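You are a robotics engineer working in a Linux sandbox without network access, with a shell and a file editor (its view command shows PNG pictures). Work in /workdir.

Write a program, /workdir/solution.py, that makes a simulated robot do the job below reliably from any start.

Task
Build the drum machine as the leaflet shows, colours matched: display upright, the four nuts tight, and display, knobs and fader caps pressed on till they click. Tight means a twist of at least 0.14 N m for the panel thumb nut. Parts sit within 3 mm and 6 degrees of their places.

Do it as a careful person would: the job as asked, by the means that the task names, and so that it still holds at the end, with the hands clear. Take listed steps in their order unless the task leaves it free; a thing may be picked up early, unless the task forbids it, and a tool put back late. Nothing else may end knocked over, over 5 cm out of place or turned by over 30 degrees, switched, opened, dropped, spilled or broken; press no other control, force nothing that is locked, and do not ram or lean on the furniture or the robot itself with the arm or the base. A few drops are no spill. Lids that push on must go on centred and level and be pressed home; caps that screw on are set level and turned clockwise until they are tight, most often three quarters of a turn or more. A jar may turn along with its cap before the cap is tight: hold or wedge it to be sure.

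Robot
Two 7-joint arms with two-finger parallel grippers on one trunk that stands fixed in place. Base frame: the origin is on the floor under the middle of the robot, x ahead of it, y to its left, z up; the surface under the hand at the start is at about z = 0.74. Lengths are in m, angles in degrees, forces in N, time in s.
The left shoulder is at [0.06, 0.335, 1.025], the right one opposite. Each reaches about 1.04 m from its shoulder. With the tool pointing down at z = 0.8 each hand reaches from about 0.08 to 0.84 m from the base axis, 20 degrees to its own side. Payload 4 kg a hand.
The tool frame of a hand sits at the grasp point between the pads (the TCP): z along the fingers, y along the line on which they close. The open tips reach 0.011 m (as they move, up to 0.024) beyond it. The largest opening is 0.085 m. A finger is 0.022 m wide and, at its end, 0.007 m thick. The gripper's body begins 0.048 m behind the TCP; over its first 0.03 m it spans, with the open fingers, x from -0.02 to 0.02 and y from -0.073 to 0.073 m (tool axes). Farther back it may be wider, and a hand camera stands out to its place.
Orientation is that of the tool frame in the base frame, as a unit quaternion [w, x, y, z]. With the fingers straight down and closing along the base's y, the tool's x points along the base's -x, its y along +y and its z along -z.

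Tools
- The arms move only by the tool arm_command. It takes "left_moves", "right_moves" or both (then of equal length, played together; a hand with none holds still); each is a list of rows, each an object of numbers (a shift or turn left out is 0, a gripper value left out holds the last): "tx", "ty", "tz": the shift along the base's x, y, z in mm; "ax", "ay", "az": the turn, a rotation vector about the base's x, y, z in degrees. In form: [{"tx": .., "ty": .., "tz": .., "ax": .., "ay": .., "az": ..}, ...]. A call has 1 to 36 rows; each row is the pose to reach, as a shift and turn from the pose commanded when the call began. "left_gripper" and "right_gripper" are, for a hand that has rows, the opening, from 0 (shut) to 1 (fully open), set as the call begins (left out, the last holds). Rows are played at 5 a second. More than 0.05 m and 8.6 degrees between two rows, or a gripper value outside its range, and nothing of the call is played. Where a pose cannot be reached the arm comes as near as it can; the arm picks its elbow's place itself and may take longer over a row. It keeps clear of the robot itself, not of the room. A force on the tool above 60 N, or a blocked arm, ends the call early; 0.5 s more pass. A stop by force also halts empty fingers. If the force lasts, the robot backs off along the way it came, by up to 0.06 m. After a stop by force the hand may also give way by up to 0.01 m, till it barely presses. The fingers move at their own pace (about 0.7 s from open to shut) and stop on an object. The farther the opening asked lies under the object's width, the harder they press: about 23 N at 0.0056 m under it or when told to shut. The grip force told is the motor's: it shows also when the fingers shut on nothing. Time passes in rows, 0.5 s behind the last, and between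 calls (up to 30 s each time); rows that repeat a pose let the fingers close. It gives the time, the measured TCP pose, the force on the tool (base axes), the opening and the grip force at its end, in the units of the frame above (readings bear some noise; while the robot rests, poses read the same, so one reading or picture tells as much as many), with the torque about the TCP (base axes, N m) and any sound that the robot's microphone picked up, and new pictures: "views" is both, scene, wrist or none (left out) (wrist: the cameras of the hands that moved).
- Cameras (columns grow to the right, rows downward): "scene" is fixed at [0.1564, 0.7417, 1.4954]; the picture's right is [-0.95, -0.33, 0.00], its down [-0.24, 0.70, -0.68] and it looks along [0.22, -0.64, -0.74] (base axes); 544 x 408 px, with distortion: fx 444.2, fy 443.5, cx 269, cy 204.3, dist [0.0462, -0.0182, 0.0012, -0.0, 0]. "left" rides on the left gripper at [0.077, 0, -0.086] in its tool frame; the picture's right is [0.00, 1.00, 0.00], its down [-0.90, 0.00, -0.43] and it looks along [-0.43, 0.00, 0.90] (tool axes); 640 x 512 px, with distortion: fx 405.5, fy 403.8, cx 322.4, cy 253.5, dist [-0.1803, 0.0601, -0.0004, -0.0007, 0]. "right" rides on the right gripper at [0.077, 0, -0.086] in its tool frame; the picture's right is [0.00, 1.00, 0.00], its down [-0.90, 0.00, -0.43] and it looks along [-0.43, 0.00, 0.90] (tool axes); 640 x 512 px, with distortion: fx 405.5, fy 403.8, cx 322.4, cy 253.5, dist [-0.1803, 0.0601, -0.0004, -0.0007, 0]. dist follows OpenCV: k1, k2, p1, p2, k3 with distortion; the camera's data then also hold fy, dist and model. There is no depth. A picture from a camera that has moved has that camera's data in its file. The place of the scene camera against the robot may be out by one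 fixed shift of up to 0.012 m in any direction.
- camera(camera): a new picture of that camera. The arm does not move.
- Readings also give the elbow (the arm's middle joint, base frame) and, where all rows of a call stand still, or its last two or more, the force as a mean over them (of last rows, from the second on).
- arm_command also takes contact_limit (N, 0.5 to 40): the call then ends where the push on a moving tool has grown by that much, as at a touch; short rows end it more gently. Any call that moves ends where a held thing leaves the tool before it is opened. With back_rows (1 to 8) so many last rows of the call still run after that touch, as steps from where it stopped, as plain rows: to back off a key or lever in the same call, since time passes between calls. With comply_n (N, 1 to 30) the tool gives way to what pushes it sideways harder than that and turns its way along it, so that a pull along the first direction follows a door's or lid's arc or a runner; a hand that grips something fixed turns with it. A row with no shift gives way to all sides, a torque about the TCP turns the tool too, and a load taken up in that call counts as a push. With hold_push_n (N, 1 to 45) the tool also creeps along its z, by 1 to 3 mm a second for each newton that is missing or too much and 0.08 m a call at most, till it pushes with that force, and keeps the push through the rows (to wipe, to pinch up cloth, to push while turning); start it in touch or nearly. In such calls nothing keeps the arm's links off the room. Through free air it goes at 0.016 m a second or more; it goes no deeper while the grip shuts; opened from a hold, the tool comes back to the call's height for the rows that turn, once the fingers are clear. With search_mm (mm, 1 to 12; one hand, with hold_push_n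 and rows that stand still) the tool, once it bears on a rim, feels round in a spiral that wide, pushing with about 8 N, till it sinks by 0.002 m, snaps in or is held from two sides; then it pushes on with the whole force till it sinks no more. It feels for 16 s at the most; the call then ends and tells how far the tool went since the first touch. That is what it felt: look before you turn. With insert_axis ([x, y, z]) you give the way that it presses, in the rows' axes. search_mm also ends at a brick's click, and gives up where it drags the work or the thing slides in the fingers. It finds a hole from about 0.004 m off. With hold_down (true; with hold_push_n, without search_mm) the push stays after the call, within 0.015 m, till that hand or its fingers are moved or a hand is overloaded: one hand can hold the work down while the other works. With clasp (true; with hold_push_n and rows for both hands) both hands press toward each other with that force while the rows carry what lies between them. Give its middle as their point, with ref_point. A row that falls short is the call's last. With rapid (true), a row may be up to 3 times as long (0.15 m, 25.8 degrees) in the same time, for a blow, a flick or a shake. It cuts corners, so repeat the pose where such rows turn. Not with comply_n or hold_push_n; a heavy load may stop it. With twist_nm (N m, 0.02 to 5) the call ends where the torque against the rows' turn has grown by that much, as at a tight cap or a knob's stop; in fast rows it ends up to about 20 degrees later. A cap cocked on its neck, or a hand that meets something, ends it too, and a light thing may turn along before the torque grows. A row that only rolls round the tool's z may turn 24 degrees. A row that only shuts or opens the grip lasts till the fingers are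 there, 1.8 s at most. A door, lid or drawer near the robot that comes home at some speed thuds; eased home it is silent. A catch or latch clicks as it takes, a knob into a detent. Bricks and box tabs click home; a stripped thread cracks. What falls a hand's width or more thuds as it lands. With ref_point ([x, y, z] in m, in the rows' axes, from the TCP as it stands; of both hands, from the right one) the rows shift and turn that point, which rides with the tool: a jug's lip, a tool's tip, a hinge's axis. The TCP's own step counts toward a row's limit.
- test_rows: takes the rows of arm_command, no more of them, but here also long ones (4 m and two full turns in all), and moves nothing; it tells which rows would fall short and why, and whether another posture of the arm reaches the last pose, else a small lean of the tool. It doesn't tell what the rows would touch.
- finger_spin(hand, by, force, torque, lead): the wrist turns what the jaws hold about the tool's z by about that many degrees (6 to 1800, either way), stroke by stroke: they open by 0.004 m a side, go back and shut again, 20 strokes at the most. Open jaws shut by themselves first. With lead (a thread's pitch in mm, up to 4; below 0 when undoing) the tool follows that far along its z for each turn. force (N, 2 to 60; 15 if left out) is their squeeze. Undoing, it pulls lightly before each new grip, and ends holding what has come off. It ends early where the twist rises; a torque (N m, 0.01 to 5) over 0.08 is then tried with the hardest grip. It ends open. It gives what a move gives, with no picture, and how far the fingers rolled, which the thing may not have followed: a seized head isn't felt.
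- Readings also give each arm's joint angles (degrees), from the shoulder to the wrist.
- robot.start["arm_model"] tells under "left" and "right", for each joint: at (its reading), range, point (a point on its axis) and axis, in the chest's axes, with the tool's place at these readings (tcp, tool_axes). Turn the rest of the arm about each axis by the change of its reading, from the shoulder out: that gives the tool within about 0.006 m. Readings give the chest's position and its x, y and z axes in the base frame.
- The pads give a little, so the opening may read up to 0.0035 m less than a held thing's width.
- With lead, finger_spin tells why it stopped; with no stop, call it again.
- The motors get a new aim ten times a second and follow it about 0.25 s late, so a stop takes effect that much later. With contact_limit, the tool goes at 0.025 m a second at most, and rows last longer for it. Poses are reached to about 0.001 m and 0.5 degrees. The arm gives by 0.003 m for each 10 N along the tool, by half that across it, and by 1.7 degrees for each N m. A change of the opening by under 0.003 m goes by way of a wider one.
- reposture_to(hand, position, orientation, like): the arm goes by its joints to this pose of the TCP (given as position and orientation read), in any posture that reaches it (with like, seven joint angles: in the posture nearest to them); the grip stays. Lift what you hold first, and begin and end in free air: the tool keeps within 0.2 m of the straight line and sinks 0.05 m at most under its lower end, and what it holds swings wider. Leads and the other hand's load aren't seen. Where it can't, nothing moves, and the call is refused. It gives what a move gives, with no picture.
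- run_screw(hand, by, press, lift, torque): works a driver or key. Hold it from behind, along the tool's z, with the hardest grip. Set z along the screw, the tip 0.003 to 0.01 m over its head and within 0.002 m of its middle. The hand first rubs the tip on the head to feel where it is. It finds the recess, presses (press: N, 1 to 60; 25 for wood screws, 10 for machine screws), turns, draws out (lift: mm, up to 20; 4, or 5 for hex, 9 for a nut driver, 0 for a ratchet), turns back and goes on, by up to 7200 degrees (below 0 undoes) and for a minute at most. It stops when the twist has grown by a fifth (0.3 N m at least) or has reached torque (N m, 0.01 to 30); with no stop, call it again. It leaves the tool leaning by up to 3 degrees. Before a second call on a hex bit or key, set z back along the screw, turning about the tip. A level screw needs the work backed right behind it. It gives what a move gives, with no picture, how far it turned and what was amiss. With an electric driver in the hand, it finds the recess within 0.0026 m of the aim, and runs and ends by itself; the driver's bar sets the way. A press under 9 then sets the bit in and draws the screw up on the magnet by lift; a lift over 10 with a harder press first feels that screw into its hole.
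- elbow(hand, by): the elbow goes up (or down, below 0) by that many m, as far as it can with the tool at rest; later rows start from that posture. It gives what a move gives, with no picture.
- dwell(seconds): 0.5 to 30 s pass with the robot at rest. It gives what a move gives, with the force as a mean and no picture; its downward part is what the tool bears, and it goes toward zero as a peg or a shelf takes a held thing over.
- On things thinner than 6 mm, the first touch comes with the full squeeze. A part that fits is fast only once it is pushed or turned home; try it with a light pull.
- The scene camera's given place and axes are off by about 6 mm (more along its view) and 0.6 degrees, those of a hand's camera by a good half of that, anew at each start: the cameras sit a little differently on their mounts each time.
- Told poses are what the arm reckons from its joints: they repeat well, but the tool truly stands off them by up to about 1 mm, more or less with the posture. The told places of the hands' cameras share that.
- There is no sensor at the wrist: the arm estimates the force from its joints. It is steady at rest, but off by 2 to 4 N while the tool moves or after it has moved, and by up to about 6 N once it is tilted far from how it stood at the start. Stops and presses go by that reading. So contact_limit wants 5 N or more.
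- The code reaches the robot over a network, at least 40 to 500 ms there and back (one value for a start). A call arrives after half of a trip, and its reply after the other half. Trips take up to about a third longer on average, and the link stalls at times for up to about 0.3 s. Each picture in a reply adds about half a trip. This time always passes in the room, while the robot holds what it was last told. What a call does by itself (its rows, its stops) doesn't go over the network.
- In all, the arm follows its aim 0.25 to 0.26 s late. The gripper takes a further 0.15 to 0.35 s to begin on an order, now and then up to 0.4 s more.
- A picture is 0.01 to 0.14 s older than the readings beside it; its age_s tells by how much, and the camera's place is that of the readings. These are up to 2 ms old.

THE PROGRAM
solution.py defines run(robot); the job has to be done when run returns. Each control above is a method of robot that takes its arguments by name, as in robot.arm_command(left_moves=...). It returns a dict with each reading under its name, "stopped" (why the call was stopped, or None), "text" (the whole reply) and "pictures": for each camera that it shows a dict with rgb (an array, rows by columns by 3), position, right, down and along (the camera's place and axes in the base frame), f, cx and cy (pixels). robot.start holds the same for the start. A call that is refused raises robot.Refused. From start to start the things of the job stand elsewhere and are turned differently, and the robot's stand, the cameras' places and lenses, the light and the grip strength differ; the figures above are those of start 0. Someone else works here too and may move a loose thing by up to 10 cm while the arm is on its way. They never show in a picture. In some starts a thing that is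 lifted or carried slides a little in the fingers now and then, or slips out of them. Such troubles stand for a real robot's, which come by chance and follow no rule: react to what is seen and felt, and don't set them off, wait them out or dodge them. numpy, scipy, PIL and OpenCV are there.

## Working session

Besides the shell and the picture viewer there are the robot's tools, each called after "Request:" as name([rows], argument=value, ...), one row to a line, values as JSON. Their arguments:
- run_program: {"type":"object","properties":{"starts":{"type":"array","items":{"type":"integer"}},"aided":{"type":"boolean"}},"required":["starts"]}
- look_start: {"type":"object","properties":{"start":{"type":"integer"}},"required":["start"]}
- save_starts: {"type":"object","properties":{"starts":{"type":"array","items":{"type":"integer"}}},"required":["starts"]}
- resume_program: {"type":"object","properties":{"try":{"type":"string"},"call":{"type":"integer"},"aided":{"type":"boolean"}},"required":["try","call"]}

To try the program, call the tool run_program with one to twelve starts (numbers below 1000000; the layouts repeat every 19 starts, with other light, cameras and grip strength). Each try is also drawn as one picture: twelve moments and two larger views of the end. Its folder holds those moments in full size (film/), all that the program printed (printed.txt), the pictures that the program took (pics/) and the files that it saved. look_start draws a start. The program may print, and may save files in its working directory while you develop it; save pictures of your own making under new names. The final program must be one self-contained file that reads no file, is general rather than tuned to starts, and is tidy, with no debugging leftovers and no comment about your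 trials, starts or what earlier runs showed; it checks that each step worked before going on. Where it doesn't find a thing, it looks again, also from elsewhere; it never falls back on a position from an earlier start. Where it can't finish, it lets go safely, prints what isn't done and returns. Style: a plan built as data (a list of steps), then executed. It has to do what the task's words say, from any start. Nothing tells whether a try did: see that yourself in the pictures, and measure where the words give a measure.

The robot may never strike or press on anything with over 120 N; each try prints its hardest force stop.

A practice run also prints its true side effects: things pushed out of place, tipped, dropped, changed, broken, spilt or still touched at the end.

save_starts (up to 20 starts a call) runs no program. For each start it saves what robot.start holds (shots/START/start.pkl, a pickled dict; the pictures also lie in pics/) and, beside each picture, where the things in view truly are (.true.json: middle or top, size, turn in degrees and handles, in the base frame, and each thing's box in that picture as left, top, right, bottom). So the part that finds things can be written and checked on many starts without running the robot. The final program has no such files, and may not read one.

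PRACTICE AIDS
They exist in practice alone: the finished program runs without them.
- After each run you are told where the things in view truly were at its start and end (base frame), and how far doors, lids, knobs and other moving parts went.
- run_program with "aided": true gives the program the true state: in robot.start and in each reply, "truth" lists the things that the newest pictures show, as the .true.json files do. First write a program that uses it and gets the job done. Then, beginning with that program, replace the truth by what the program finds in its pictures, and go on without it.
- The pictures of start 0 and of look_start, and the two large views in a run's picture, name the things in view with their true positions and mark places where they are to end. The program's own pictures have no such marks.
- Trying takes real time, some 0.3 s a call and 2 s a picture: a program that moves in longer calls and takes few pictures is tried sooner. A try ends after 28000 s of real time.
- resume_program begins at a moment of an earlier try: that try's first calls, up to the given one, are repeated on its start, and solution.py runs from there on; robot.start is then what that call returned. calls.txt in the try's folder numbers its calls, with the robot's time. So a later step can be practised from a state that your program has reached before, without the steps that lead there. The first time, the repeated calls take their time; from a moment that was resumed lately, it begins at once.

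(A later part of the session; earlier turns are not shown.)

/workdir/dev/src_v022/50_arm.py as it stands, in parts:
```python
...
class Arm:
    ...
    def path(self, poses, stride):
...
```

View /workdir/runs/022_start40/film.png

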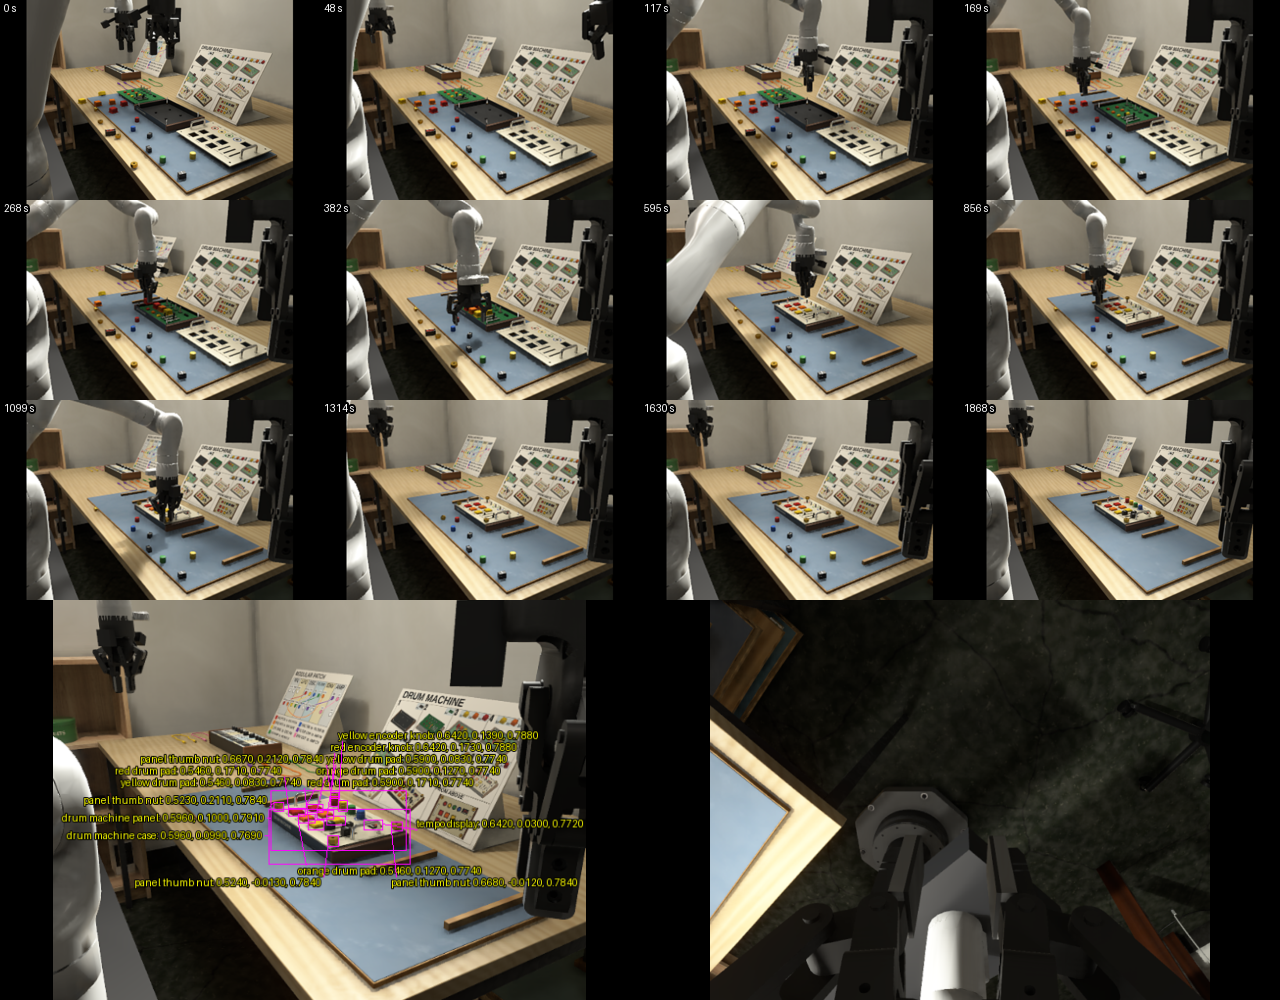

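```bash
cd /workdir; cat > dev/ends.py <<'E'
import sys,glob,os,cv2,numpy as np
ims=[]
for r in sorted(glob.glob(f'/workdir/runs/{sys.argv[1]}_*'),key=lambda r:int(r.split('start')[1])):
    fs=sorted(glob.glob(r+'/pics/*.png'),key=lambda f:int(os.path.basename(f).split('_')[0]))
    im=cv2.imread(fs[-1]); cv2.putText(im,r.split('_')[-1],(5,25),0,.8,(255,0,255),2); ims.append(im)
while len(ims)%3: ims.append(np.zeros_like(ims[0]))
cv2.imwrite('/workdir/view/a.png',np.vstack([np.hstack(ims[i:i+3]) for i in range(0,len(ims),3)]))
E
python3 dev/ends.py 022; sed -n '96,108p;194,222p;260,274p' runs/022_start40/log.txt | cut -c1-210; echo; sed -n '194,222p' runs/022_start44/log.txt | cut -c1-210
```

```text
[454 #128]     seen 3v at [605, -27, 759]: 1.58 e0.51 green knob [607, -32, 762] t89 | 1.17 e0.37 green knob [606, -32, 762] t90
[454 #128]   removal  display [623, -38, 761] t89: none
[454 #128]   plan  display [623, -38, 761] t89: none
[454 #128]   removal green knob [607, -32, 762] t89: none
[454 #128]   removal  display [623, -38, 761] t89: none
[454 #128]   plan  display [623, -38, 761] t89: none
[454 #128] !! SETBACK there is no way to bring the display to its place
[463 #130]     seen 2v at [623, -38, 761]: 1.02 e0.30  display [618, -37, 754] t110 | 0.99 e0.29  display [618, -37, 754] t110
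[469 #131]     seen 3v at [623, -38, 761]: 0.97 e0.24  display [630, -37, 755] t108 | 0.92 e0.23  display [630, -37, 755] t108
[517 #143]   case [596.7, 96.5, 749.4] hd-89.2 t0.0 stock 25: k15@396,-122 k15@442,-40 k15@407,-278 g18@607,-32 k10@639,-41 k18@351,66 k11@453,-367 k11@390,-367 r20@465,106 r20@335,63 o10@767,588 y22@327,-162 y
[530 #145]     seen 2v at [351, 66, 749]: 1.81 e0.63  display [342, 69, 749] t1 | 1.51 e0.55  display [342, 69, 748] t1
[530 #145]   plan  display [342, 69, 749] t0: right seat cost1.4 w0.022/0.030 lean0
[534 #146]     confirm s0.59 [-0.6, -0.0, -0.0] hd-0.8 t0.0
[1193 #316]   plan yellow nut [365, 328, 750] t82: left stage [420.8, 144.5, 758.9] hd150.0 t90.0 cost0.5 w0.019/0.028 lean0
[1199 #317]     confirm s0.58 [0.1, 0.1, -1.1] hd-0.2 t1.1
[1203 #319]     grasped w0.0184
[1236 #327]     seen 2v at [424, 150, 759]: 1.79 e0.66 yellow nut [424, 151, 758] t92 | 1.77 e0.65 yellow nut [424, 151, 758] t92
[1236 #327]   plan yellow nut [424, 151, 759] t92: left stage [468.0, 10.0, 750.0] hd150.0 t0.0 cost1.3 w0.019/0.028 lean47
[1247 #329]     confirm s0.74 [-0.8, -0.1, -2.4] hd0.0 t1.2
[1253 #332] !! SETBACK the grip did not take
[1268 #335]     seen 2v at [424, 149, 759]: 1.65 e0.71 yellow nut [424, 151, 758] t91 | 1.62 e0.70 yellow nut [424, 151, 758] t91
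[1268 #335]   plan yellow nut [424, 151, 759] t91: left stage [424.0, 150.0, 750.0] hd150.0 t0.0 cost1.7 w0.019/0.028 lean46
[1282 #337]     confirm s0.80 [-1.4, -0.0, -1.9] hd-0.0 t0.9
[1288 #340] !! SETBACK the grip did not take
[1308 #343]     seen 2v at [424, 149, 759]: 1.73 e0.67 yellow nut [424, 151, 758] t91 | 1.24 e0.31 yellow nut [425, 152, 760] t89
[1308 #343]   plan yellow nut [424, 151, 759] t91: left stage [468.0, 10.0, 750.0] hd150.0 t0.0 cost4.3 w0.019/0.028 lean46
[1318 #345]     reposture right  [299.1, -581.2, 1030.1] F [-0.3, -0.8, 1.2] w 0.0851 []
[1322 #346]     confirm s0.72 [-0.7, -0.0, -2.2] hd0.0 t1.2
[1328 #349] !! SETBACK the grip did not take
[1344 #352]     seen 2v at [424, 149, 759]: 1.62 e0.68 yellow nut [424, 151, 758] t91 | 1.12 e0.26 yellow nut [424, 150, 758] t75
[1344 #352]   plan yellow nut [424, 151, 759] t91: left stage [424.0, 150.0, 750.0] hd150.0 t0.0 cost4.7 w0.019/0.028 lean46
[1357 #354]     confirm s0.79 [-1.4, -0.0, -1.9] hd-0.0 t1.0
[1363 #357] !! SETBACK the grip did not take
[1383 #360]     seen 2v at [424, 149, 759]: 1.79 e0.65 yellow nut [424, 151, 758] t92 | 1.19 e0.24 yellow nut [425, 152, 760] t103
[1383 #360]   plan yellow nut [424, 151, 759] t92: left stage [468.0, 10.0, 752.9] hd150.0 t0.0 cost1.3 w0.019/0.028 lean39
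[1394 #362]     confirm s0.70 [-1.1, -0.0, -1.0] hd0.0 t1.3
[1399 #364]     grasped w0.0184
[1428 #372]     seen 2v at [468, 10, 759]: 1.78 e0.64 yellow nut [470, 12, 755] t2 | 1.73 e0.60 yellow nut [470, 13, 755] t4
[1428 #372]   plan yellow nut [470, 12, 755] t0: right seat cost0.4 w0.019/0.027 lean0
[1432 #373]     confirm s0.57 [0.1, 0.2, -0.0] hd-0.9 t0.0
[1437 #375]     grasped w0.02
[1442 #377]     in hand [-0.5, -0.1, 0.4] hd0.0 t0.0
[1686 #435]   plan green knob [607, -32, 762] t89: none
[1697 #437]     seen 2v at [639, -41, 758]: 0.75 e0.17  fader cap [633, -38, 755] t133 | 0.74 e0.33  fader cap [632, -37, 752] t156
[1702 #438]     seen 3v at [639, -41, 758]: 
[1702 #438]   removal green knob [607, -32, 762] t89: none
[1702 #438]   plan green knob [607, -32, 762] t89: none
[1702 #438]   removal green knob [607, -32, 762] t89: none
[1702 #438]   plan green knob [607, -32, 762] t89: none
[1702 #438] !! SETBACK there is no way to bring the knob to its place
[1718 #440]     seen 2v at [607, -32, 762]: 
[1735 #445]     seen 2v at [402, -192, 758]: 1.97 e0.76 green knob [402, -194, 759] t1 | 1.56 e0.77 green knob [402, -195, 758] t179
[1735 #445]   plan green knob [402, -194, 759] t0: left seat cost0.0 w0.018/0.026 lean0
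[1738 #446]     confirm s0.77 [-0.2, 0.3, 0.0] hd2.3 t0.0
[1743 #448]     grasped w0.0179
[1749 #450]     in hand [0.2, -0.1, -0.0] hd0.0 t0.0
[1749 #450]     confirm>deck s0.74 [-0.2, -0.3, 0.0] hd0.1 t0.0

[1067 #317]     confirm s0.55 [-0.4, 0.0, -0.1] hd0.0 t1.4
[1071 #319]     grasped w0.0183
[1088 #326]     seen 2v at [348, 110, 759]: 1.71 e0.68 yellow nut [348, 109, 758] t91 | 1.21 e0.42 yellow nut [347, 109, 757] t34
[1088 #326]   plan yellow nut [348, 109, 759] t91: right stage [348.0, 38.0, 750.0] hd30.0 t0.0 cost1.0 w0.019/0.028 lean46
[1094 #327]     confirm s0.78 [-0.4, -0.1, -2.6] hd-0.0 t0.8
[1099 #330] !! SETBACK the grip did not take
[1107 #332]     seen 2v at [349, 107, 759]: 1.39 e0.41 yellow nut [348, 109, 758] t99 | 1.16 e0.30 yellow nut [347, 109, 758] t69
[1107 #332]   plan yellow nut [348, 109, 759] t99: right stage [348.0, 38.0, 750.5] hd30.0 t0.0 cost3.8 w0.019/0.028 lean46
[1112 #333]     confirm s0.70 [-0.3, -0.3, -2.3] hd-0.3 t2.0
[1117 #336] !! SETBACK the grip did not take
[1125 #338]     seen 2v at [349, 107, 759]: 1.71 e0.71 yellow nut [348, 109, 758] t91 | 1.10 e0.41 yellow knob [347, 111, 756] t7
[1125 #338]   plan yellow nut [348, 109, 759] t91: right stage [348.0, 38.0, 750.0] hd30.0 t0.0 cost0.8 w0.019/0.028 lean46
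[1129 #339]     confirm s0.81 [-0.1, -0.0, -0.0] hd0.0 t0.6
[1134 #342] !! SETBACK the grip did not take
[1142 #344]     seen 2v at [348, 109, 759]: 1.79 e0.67 yellow nut [348, 109, 759] t90 | 1.79 e0.67 yellow nut [348, 109, 759] t90
[1142 #344]   plan yellow nut [348, 109, 759] t90: right stage [348.0, 38.0, 750.0] hd30.0 t0.0 cost4.0 w0.019/0.028 lean45
[1148 #345]     confirm s0.81 [0.5, 0.0, -0.0] hd-0.0 t1.7
[1153 #348] !! SETBACK the grip did not take
[1161 #350]     seen 2v at [348, 109, 759]: 1.71 e0.66 yellow nut [348, 109, 758] t91 | 1.11 e0.27 yellow nut [347, 110, 757] t91
[1161 #350]   plan yellow nut [348, 109, 759] t91: right stage [348.0, -34.0, 752.9] hd30.0 t0.0 cost0.7 w0.019/0.028 lean39
[1165 #351]     confirm s0.79 [-0.6, -0.0, -1.1] hd-0.1 t2.5
[1169 #353]     grasped w0.0183
[1189 #360]     seen 2v at [348, -34, 759]: 1.81 e0.65 yellow nut [348, -35, 755] t2 | 1.80 e0.65 yellow nut [348, -35, 755] t2
[1189 #360]   plan yellow nut [348, -35, 755] t0: right seat cost0.0 w0.019/0.027 lean0
[1193 #361]     confirm s0.70 [0.1, -0.2, -0.0] hd0.6 t0.0
[1197 #363]     grasped w0.0183
[1201 #365]     in hand [-0.1, -0.5, 0.3] hd-0.0 t0.0
[1201 #365]     confirm>deck s0.88 [1.3, 0.5, -0.3] hd-0.2 t0.0
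[1204 #366]     lowered True [0.1, 0.3, 4.1] hd0.0 t0.0 F[-2.3, -0.4, 3.2]
```

View /workdir/view/a.png

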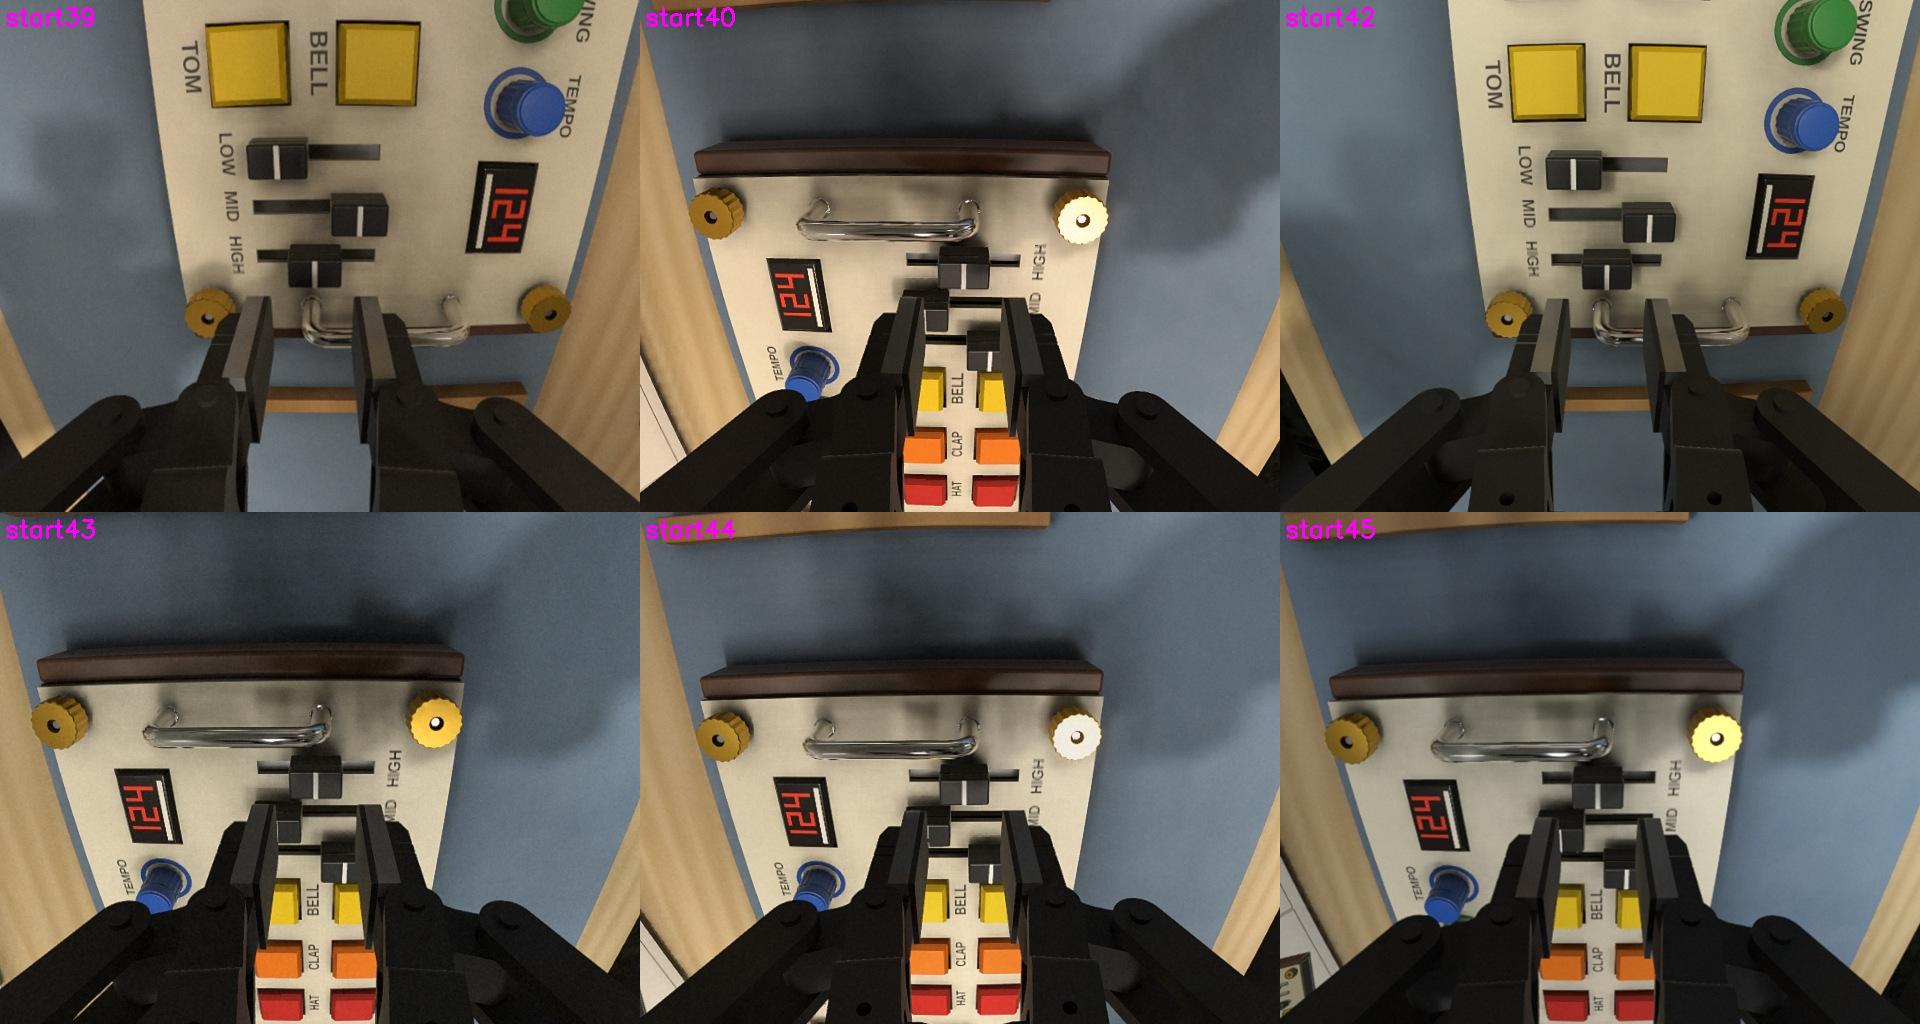

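```bash
cd /workdir && ls && ls runs | tail -20 && wc -l src/* && cat dev/build.sh
```

```text
__pycache__
dev
pics
runs
shots
solution.py
src
start0
view
019_start4
019_start5
019_start6
019_start7
019_start8
019_start9
020_start0
020_start10
020_start3
020_start8
021_start22
021_start27
021_start34
021_start36
022_start39
022_start40
022_start42
022_start43
022_start44
022_start45
    82 src/10_geometry.py
    90 src/20_shapes.py
    48 src/24_colour.py
   206 src/26_kit.py
   205 src/30_camera.py
   228 src/40_bench.py
   165 src/42_recognise.py
    31 src/45_relief.py
   249 src/50_arm.py
   225 src/60_rig.py
   256 src/70_grips.py
   370 src/80_builder.py
    55 src/90_plan.py
  2210 total
#!/bin/bash
# usage: build.sh [extra dev files appended]   (no argument = the final program)
cd /workdir
cat src/*.py "$@" > solution.py
python3 -m py_compile solution.py
```

```bash
cd /workdir && cat src/10_geometry.py src/20_shapes.py src/24_colour.py src/26_kit.py
```

```text
import itertools
from dataclasses import dataclass, field
from functools import cache, cached_property, partial

import cv2
import numpy as np
from scipy.spatial.transform import Rotation

MM = 0.001
X, Y, Z = np.eye(3)
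HANDS = ("left", "right")


class Setback(Exception):
    """A step did not work out as meant."""


# ---------------------------------------------------------------- frames

def unit(v):
    v = np.asarray(v, float)
    return v / (np.linalg.norm(v, axis=-1, keepdims=True) + 1e-12)


def frame(rot=None, pos=(0, 0, 0)):
    pose = np.eye(4)
    if rot is not None:
        pose[:3, :3] = rot
    pose[:3, 3] = pos
    return pose


def turn(axis, degrees):
    return Rotation.from_rotvec(unit(axis) * degrees, degrees=True).as_matrix()


def turn_vector(rot):
    return Rotation.from_matrix(rot).as_rotvec(degrees=True)


def shift(x=0.0, y=0.0, z=0.0):
    return frame(None, (x, y, z))


def inverse(pose):
    return np.linalg.inv(pose)


def carry(pose, points):
    return np.asarray(points) @ pose[:3, :3].T + pose[:3, 3]


def nudge(pose, step):
    """The pose moved in its own axes by a shift (m) and a rotation vector (rad)."""
    return pose @ frame(cv2.Rodrigues(np.array(step[3:6], float))[0], step[:3])


def blend(a, b, share):
    spin = turn_vector(b[:3, :3] @ a[:3, :3].T)
    return frame(turn(spin, np.linalg.norm(spin) * share) @ a[:3, :3], a[:3, 3] + (b[:3, 3] - a[:3, 3]) * share)


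def twist_of(pose):
    """The step that nudges the identity into this pose."""
    return np.r_[pose[:3, 3], np.radians(turn_vector(pose[:3, :3]))]


def heading(pose):
    return np.degrees(np.arctan2(pose[1, 0] - pose[0, 1], pose[0, 0] + pose[1, 1]))


def tilt(pose):
    return np.degrees(np.arccos(np.clip(pose[2, 2], -1, 1)))


def level(pose):
    return frame(turn(Z, heading(pose)), pose[:3, 3])


def gap(a, b):
    """Distance (m) and angle (degrees) between two poses."""
    return np.linalg.norm(a[:3, 3] - b[:3, 3]), np.linalg.norm(turn_vector(a[:3, :3] @ b[:3, :3].T))


# ---------------------------------------------------------------- shapes

def oblong(width, depth, x=0.0, y=0.0):
    return np.array([[-1, -1], [1, -1], [1, 1], [-1, 1]]) * [width / 2, depth / 2] + [x, y]


def circle(diameter, x=0.0, y=0.0, corners=32):
    a = np.arange(corners) * 2 * np.pi / corners
    return np.c_[np.cos(a), np.sin(a)] * diameter / 2 + [x, y]


def at_height(outline, z):
    return np.c_[outline, np.full(len(outline), z)] * MM


class Solid:
    """A convex body between two level outlines, in mm. `plain` ones hide things but show no edges."""

    def __init__(self, outline, bottom, top, upper=None, plain=False):
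        low, high = at_height(outline, bottom), at_height(outline if upper is None else upper, top)
        low2, high2 = np.roll(low, -1, 0), np.roll(high, -1, 0)
        sides = unit(np.cross(low2 - low, high - low))
        self.corners = np.r_[low, high]
        self.centre = self.corners.mean(0)
        self.radius = np.linalg.norm(self.corners - self.centre, axis=1).max()
        self.normals = np.r_[sides, [Z, -Z]]
        self.offsets = np.r_[(sides * low).sum(1), top * MM, -bottom * MM]
        self.edges = []
        for i in range(0 if plain else len(low)):
            self.edges += [(low[i], low2[i], sides[i], -Z, False), (high[i], high2[i], sides[i], Z, False),
                           (low[i], high[i], sides[i], sides[i - 1], len(low) > 8)]

    def depth(self, points):
        """How far the points lie inside; negative outside."""
        return (self.offsets - points @ self.normals.T).min(-1)

    def hides(self, points, eye):
        room = self.offsets - 0.00005 - points @ self.normals.T
        rate = (eye - points) @ self.normals.T
        with np.errstate(divide="ignore", invalid="ignore"):
            t = room / rate
        enter = np.where(rate < 0, t, 0).max(1)
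        leave = np.where(rate > 0, t, 1).min(1)
        return (np.maximum(enter, 0) < leave) & ~((rate == 0) & (room < 0)).any(1)


class Shape:
    """Solids and flat marks, with points spread along all their edges."""

    def __init__(self, solids, marks=(), spacing=1.5):
        self.solids = solids
        self.marks = [Solid(outline + 1.5 * unit(outline - outline.mean(0)), z - 1, z, plain=True) for outline, z, _ in marks]
        self.corners = np.concatenate([s.corners for s in solids])
        edges = [e for s in solids for e in s.edges]
        for outline, z, facing in marks:
            ring = at_height(outline, z)
            edges += [(a, b, Z * facing, Z * facing, False) for a, b in zip(ring, np.roll(ring, -1, 0))]
        rows, owed = [], 0.0
        for a, b, first, second, smooth in edges:
            share = np.linalg.norm(b - a) / (spacing * MM)
            if smooth:
                count = max(1, round(share))
            else:
                count = int(owed + share + 0.5)
                owed += share - count
            for k in range(count):
                rows.append(np.r_[a + (b - a) * (k + 0.5) / count, unit(b - a), first, second, smooth])
        rows = np.array(rows)
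        self.points, self.along, self.first, self.second = (rows[:, i:i + 3] for i in (0, 3, 6, 9))
        self.smooth = rows[:, 12] > 0

    def hidden(self, points, eye, solids=None):
        hidden = np.zeros(len(points), bool)
        sight = unit(eye - points)
        for solid in solids or self.solids:
            offset = solid.centre - points
            near = np.flatnonzero(~hidden & ((offset ** 2).sum(1) - (offset * sight).sum(1) ** 2 < solid.radius ** 2))
            if len(near):
                hidden[near] = solid.hides(points[near], eye)
        return hidden

    def visible(self, eye):
        """Indices of the edge points seen from `eye`, and which of them lie on an outline."""
        a = (self.first * (eye - self.points)).sum(1) > 0
        b = (self.second * (eye - self.points)).sum(1) > 0
        index = np.flatnonzero(np.where(self.smooth, a != b, a | b))
        index = index[~self.hidden(self.points[index], eye)]
        return index, (a != b)[index]


# ---------------------------------------------------------------- colours
# A tint is (log red/green, log blue/green); light is log green. A colour cast only shifts them.

UNSEEN, OTHER, BLUE_MAT, WOOD, CREAM, BLACK, RED, ORANGE, YELLOW, GREEN, BLUE = LABELS = range(11)
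COLOUR_NAMES = {RED: "red", ORANGE: "orange", YELLOW: "yellow", GREEN: "green", BLUE: "blue"}
BACKDROPS = {BLUE_MAT: (-0.14, 0.10, 0.0), WOOD: (0.11, -0.28, 0.19), CREAM: (0.04, -0.13, 0.33)}
GLARE = 235
HUES = {RED: (-32, 25), ORANGE: (-68, -32), YELLOW: (-104, -68), GREEN: (-172, -112), BLUE: (95, 160)}


def tint_and_light(rgb):
    logs = np.log(cv2.GaussianBlur(rgb.astype(np.float32), (0, 0), 0.7) + 8)
    return logs[..., [0, 2]] - logs[..., 1:2], logs[..., 1]


def find_cast(views):
    """The shift of tints under which these pictures of one camera show mat, table and panel."""
    tints = np.concatenate([tint_and_light(v.rgb)[0][v.clear & (v.rgb[..., 1] > 70) & (v.rgb.max(2) < 250)] for v in views])
    bins = np.linspace(-0.41, 0.41, 42)
    counts = [np.histogram2d(*(tints[::7] - known[:2]).T, (bins, bins))[0] for known in BACKDROPS.values()]
    votes = sum(np.sqrt(cv2.GaussianBlur(count, (0, 0), 1.2)) for count in counts)
    casts = np.stack(np.meshgrid(*[bins[1:] - 0.01] * 2, indexing="ij"), -1).reshape(-1, 2)
    return casts[np.argmax(votes.ravel() * np.exp(-0.5 * (casts ** 2).sum(1) / 0.35 ** 2))]


def balance(rgb, clear, cast):
    """Tint and light of each pixel, with the cast taken out and the lit mat at light 0."""
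    tint, light = tint_and_light(rgb)
    tint -= cast
    lit = clear & (light > 4.2)
    tints, lights = tint[lit][::7], light[lit][::7]
    levels = np.concatenate([lights[np.linalg.norm(tints - known[:2], axis=1) < 0.06] - known[2] for known in BACKDROPS.values()])
    return tint, light - (np.percentile(levels, 60) if len(levels) > 300 else 4.95)


def label_colours(tint, light):
    labels = np.full(light.shape, OTHER, np.uint8)
    strength = np.linalg.norm(tint, axis=-1)
    hue = np.degrees(np.arctan2(tint[..., 1], tint[..., 0]))
    distances = np.stack([np.linalg.norm(tint - known[:2], axis=-1) for known in BACKDROPS.values()])
    for k, (label, known) in enumerate(BACKDROPS.items()):
        labels[(distances.argmin(0) == k) & (distances[k] < 0.13) & (light > known[2] - (0.5 if label == CREAM else 1.2))] = label
    labels[(light < -1.25) | ((light < -0.3) & (np.linalg.norm(tint - [0, -0.02], axis=-1) < 0.085))] = BLACK
    for label, (low, high) in HUES.items():
        labels[(hue > low) & (hue <= high) & (strength > {BLUE: 0.34, GREEN: 0.22}.get(label, 0.52))] = label
    return labels


# ---------------------------------------------------------------- the kit, in mm
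# Axes as in the leaflet's view from above: x to the right, y to the rear, z up.
# Board and panel have their origin in the middle of the top face, the rest in the middle of the foot.

POSTS = {"rear left": (-112, 72), "front left": (-112, -72), "front right": (112, -72), "rear right": (112, 72)}
PAD_COLUMNS = {RED: -72, ORANGE: -28, YELLOW: 16}
PAD_ROWS = {"rear": -6, "front": -50}
STEMS = [(x, y) for y in PAD_ROWS.values() for x in PAD_COLUMNS.values()]
SHAFTS = {RED: (-74, 46), YELLOW: (-40, 46), GREEN: (-6, 46), BLUE: (28, 46)}
HEADER = (69, 46)
LEVERS = {"left": (47, -40), "middle": (68, -12), "right": (89, -28)}
BOARD_IN_CASE, PANEL_IN_CASE = 14, 29
NAME_ON_CASE = (-108, -28, -85, 16)     # from x, to x, y and z of the lettering on the front wall
THREAD_PITCH, THREAD_TURNS = 0.5, 6
STIFF, TIGHT, BARELY_TIGHT = 0.35, 0.2, 0.16    # N m


def peg(outline, tip, bottom, shoulder, top):
    return [Solid(outline, bottom, shoulder), Solid(outline, shoulder, top, tip)]


def case_shape():
    solids = [Solid(oblong(9, 171.8, x, 0), 0, 24.8) for x in (-130.4, 130.4)]
    solids += [Solid(oblong(250, 3, 0, y), 0, 26) for y in (-83.5, 83.5)]
    solids += [Solid(oblong(3, 164, x, 0), 0, 26) for x in (-123.5, 123.5)]
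    solids += [Solid(oblong(246, 166), 0, 6.7, plain=True)]
    for x, y in POSTS.values():
        solids += [Solid(circle(11, x, y, 6), 6, 12, plain=True)] + peg(circle(5.2, x, y), circle(3.2, x, y), 12, 37.8, 40.1)
    return Shape(solids, [(oblong(243.8, 163.8), 6.8, 1)], spacing=2)


def board_shape():
    solids = [Solid(oblong(240, 160), -2, 0), Solid(oblong(22, 7, *HEADER), 0, 6)]
    solids += [Solid(oblong(16, 7, x, 21), 0, 2) for x in (-60, -20, 20)]
    for at in STEMS:
        solids += peg(oblong(13, 13, *at), oblong(9.2, 9.2, *at), 0, 4.5, 8.4)
    for at in SHAFTS.values():
        solids += [Solid(oblong(13.8, 13.8, *at), 0, 7)] + peg(circle(5.8, *at), circle(3.6, *at), 7, 24, 27.8)
    for x, y in LEVERS.values():
        solids += [Solid(oblong(8.8, 55.8, x, -28), 0, 7.8), Solid(oblong(2.8, 5.8, x, y), 7.8, 23.2)]
    return Shape(solids, [(circle(6, *at), 0, 1) for at in POSTS.values()], spacing=2.5)


def panel_shape():
    solids = [Solid(oblong(250, 170), -3, 0)]
    for x in (-112, 112):
        solids += [Solid(oblong(8, 68, x, 0), 21, 29, plain=True)]
        solids += [Solid(oblong(8, 8, x, y), 0, 21, plain=True) for y in (-30, 30)]
    marks = [circle(5.2, *at) for at in POSTS.values()] + [oblong(28.1, 28.1, *at) for at in STEMS]
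    marks += [circle(d, *at) for at in SHAFTS.values() for d in (9, 21.2, 25.8)]
    marks += [oblong(38.4, 24.4, *HEADER)] + [oblong(5.4, 47.5, x, -28) for x, _ in LEVERS.values()]
    return Shape(solids, [(m, 0, 1) for m in marks], spacing=2.5)


@dataclass
class Sign:
    """Two patches (mm) on a part's top or underside, and by how much the first is lighter, or redder, than the second."""
    inner: np.ndarray
    outer: np.ndarray
    z: float
    contrast: float
    redness: bool = False


def dots(width, depth, x=0.0, y=0.0):
    return np.array(list(itertools.product(np.linspace(-0.5, 0.5, 13), np.linspace(-0.5, 0.5, 7)))) * [width, depth] + [x, y]


@dataclass(eq=False)
class Kind:
    name: str
    shape: Shape
    colours: tuple
    grips: dict = None      # the tool's turn about the part's z: the width between the jaws there; the best first
    tips: tuple = None      # where the finger tips hold it when it is put in place, in mm
    turns: tuple = (0,)     # the turns under which it looks and fits the same; None if it is round
    rest: float = 0.0       # how far over its seat the hand brings it without force
    push: float = 0.0       # the force that makes it click
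    thumb: tuple = None     # where it may be pressed from above, in mm
    signs: tuple = ()

    @cached_property
    def middle(self):
        return (self.shape.corners.max(0) + self.shape.corners.min(0)) / 2

    @cached_property
    def size(self):
        return np.ptp(self.shape.corners, axis=0)

    @cached_property
    def core(self):
        """The middle of its largest piece."""
        return max(self.shape.solids, key=lambda solid: np.ptp(solid.corners, axis=0).prod()).centre


def all_round(width):
    return dict.fromkeys(range(0, 360, 15), width)


def rails(x, length, top):
    return Kind("rails", Shape([Solid(oblong(11, length, at, 0), top - 12, top) for at in (-x, x)], spacing=20), (WOOD,))


MAT_HEIGHT = 0.0087
MAT_RIM = oblong(852, 334)
MAT = Kind("mat", Shape([Solid(oblong(846, 328), -8.7, 0)], spacing=5), (BLUE_MAT,))
CASE = Kind("case", case_shape(), (BLACK, OTHER, ORANGE), grips={0: 0.003, 180: 0.003}, tips=(0, -83.5, 14))
BOARD = Kind("board", board_shape(), (GREEN,), grips={90: 0.057, 270: 0.057}, tips=(-6, -6, 1.5), thumb=(-6, -6, 0))
PANEL = Kind("panel", panel_shape(), (CREAM,), grips={90: 0.016, 270: 0.016}, tips=(-6, -6, -4), rest=0.0115, thumb=(0, 25, 0))
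RAILS = {BOARD: rails(70, 146, -2), PANEL: rails(95, 158, -3)}
PAD = Kind(
    "pad", Shape([Solid(oblong(31.2, 31.2), 0, 2.5)] + peg(oblong(25.9, 25.9), oblong(22.4, 22.4), 2.5, 17.2, 20.7), spacing=1.2),
    (RED, ORANGE, YELLOW), grips=dict.fromkeys((0, 90, 180, 270), 0.026), tips=(0, 0, 8), turns=(0, 90, 180, 270), rest=0.0008)
DISPLAY = Kind(
    "display", Shape([Solid(oblong(35.5, 21.8), 0, 9), Solid(oblong(35.5, 21.8), 9, 17.2)],
                     [(oblong(30.2, 2.5, 0, -8), 17.2, 1), (oblong(22.6, 7.6), 0, -1)], spacing=1),
    (BLACK,), grips={0: 0.022, 180: 0.022, 90: 0.036, 270: 0.036}, tips=(0, 0, 5), rest=0.0036, push=16, thumb=(0, 0, 17.2),
    signs=(Sign(dots(26, 1, 0, -8), dots(26, 1, 0, 8.5), 17.2, 0.6), Sign(dots(22, 9, 0, 1), dots(30, 0, 0, 9.7), 17.2, 0.15, True),
           Sign(dots(22, 9), dots(30, 0, 0, 9.7), 0, 0, True)))
NUT = Kind(
    "nut", Shape([Solid(circle(11.7), 0, 4), Solid(circle(19.5), 4, 12.8)], [(circle(5.4), 12.8, 1), (circle(5.4), 0, -1)], spacing=0.8),
    (YELLOW,), grips=all_round(0.019), tips=(0, 0, 3.5), turns=None, rest=0.003, thumb=(0, 0, 12.8),
    signs=(Sign(circle(2.5), circle(9), 12.8, -0.5), Sign(circle(2.5), circle(8.5), 0, -0.5)))
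KNOB = Kind(
    "knob", Shape([Solid(circle(17.5), 0, 16.6), Solid(circle(15.4), 16.6, 18.1)], spacing=0.8),
    (RED, YELLOW, GREEN, BLUE), grips=all_round(0.018), tips=(0, 0, 5), turns=None, rest=0.0015, push=13, thumb=(0, 0, 18.1),
    signs=(Sign(circle(3), circle(11), 18.1, 0), Sign(circle(3), circle(12), 0, -0.4)))
CAP = Kind(
    "fader cap", Shape([Solid(oblong(11.6, 19.6), 0, 15)], [(oblong(11, 2), 15, 1)], spacing=0.8),
    (BLACK,), grips={0: 0.020, 180: 0.020, 90: 0.012, 270: 0.012}, tips=(0, 0, 4), turns=(0, 180), rest=0.0012, push=15,
    thumb=(0, 0, 15),
    signs=(Sign(dots(8, 0.6), np.r_[dots(8, 2, 0, -5), dots(8, 2, 0, 5)], 15, 0.5),))
SMALL_KINDS = (PAD, DISPLAY, NUT, KNOB, CAP)


@dataclass(eq=False)
class Thing:
    kind: Kind              # None for a patch of colour that has not been looked at closely
    pose: np.ndarray
    colour: int = OTHER
    breadth: float = 0.0
    fitted: bool = False    # it is in its place
    home: bool = False      # and has clicked, or is tight
    turned: float = 0.0     # by how many degrees it has been screwed on

    @property
    def place(self):
        return carry(self.pose, self.kind.middle) if self.kind else self.pose[:3, 3]

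    def covers(self, points, eye, solids=None):
        """Which points this thing hides from the eye."""
        back = inverse(self.pose)
        return self.kind.shape.hidden(carry(back, points), carry(back, eye), solids)

    def spans(self, points, margin=0.0):
        """Which points lie within its outline from above."""
        return (np.abs(carry(inverse(level(self.pose)), points)[..., :2]) < self.kind.size[:2] / 2 + margin).all(-1)


# ---------------------------------------------------------------- the gripper, in its tool frame

STROKE = 0.085


def tip_reach(width):
    """How far the finger tips stand beyond the TCP at this opening."""
    return 0.0237 - 0.0572 + np.sqrt(0.0572 ** 2 - (width / 2 - 0.007) ** 2)


def finger_shape(width):
    tip, half = tip_reach(width) / MM, width / 2 / MM
    solids = []
    for side in (-1, 1):
        pad = side * (half + 3.3)
        solids += peg(oblong(22, 6.6, 0, pad), oblong(18, 6.6, 0, pad), tip - 37.5, tip - 2.5, tip)
        solids += [Solid(oblong(15, 7, 0, side * (half + 10.1)), tip - 42, tip - 6.5, plain=True),
                   Solid(oblong(38, 75, 0, side * 40), tip - 95, tip - 38, oblong(28, 24, 0, side * (half + 12.5)), plain=True)]
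    return Shape(solids, spacing=1)


HAND_BODY = [Solid(oblong(40, 146), -78, -48), Solid(circle(76, corners=12), -125, -78), Solid(oblong(25, 40, -40.5, 0), -122, -80),
             Solid(oblong(62, 46, 66, 0), -115, -80), Solid(oblong(128, 96, 16, 0), -180, -125), Solid(circle(92, corners=12), -310, -180)]


def skin(solids, spacing):
    """Points all over these solids."""
    found = []
    for solid in solids:
        low, high = solid.corners.min(0), solid.corners.max(0)
        axes = [np.linspace(a, b, 2 + int((b - a) / spacing)) for a, b in zip(low, high)]
        points = np.stack(np.meshgrid(*axes), -1).reshape(-1, 3)
        depth = solid.depth(points)
        found += [solid.corners, points[(depth > -1e-6) & (depth < spacing / 2)]]
    return np.concatenate(found)


BODY_SKIN = skin(HAND_BODY, 0.014)


@cache
def finger_skins(millimetres):
    """Close points on the finger ends, and wider ones on the links and the hand behind them."""
    solids = finger_shape(millimetres * MM).solids
    return skin(solids[:3] + solids[4:7], 0.0035), np.r_[skin([solids[3], solids[7]], 0.014), BODY_SKIN]
```

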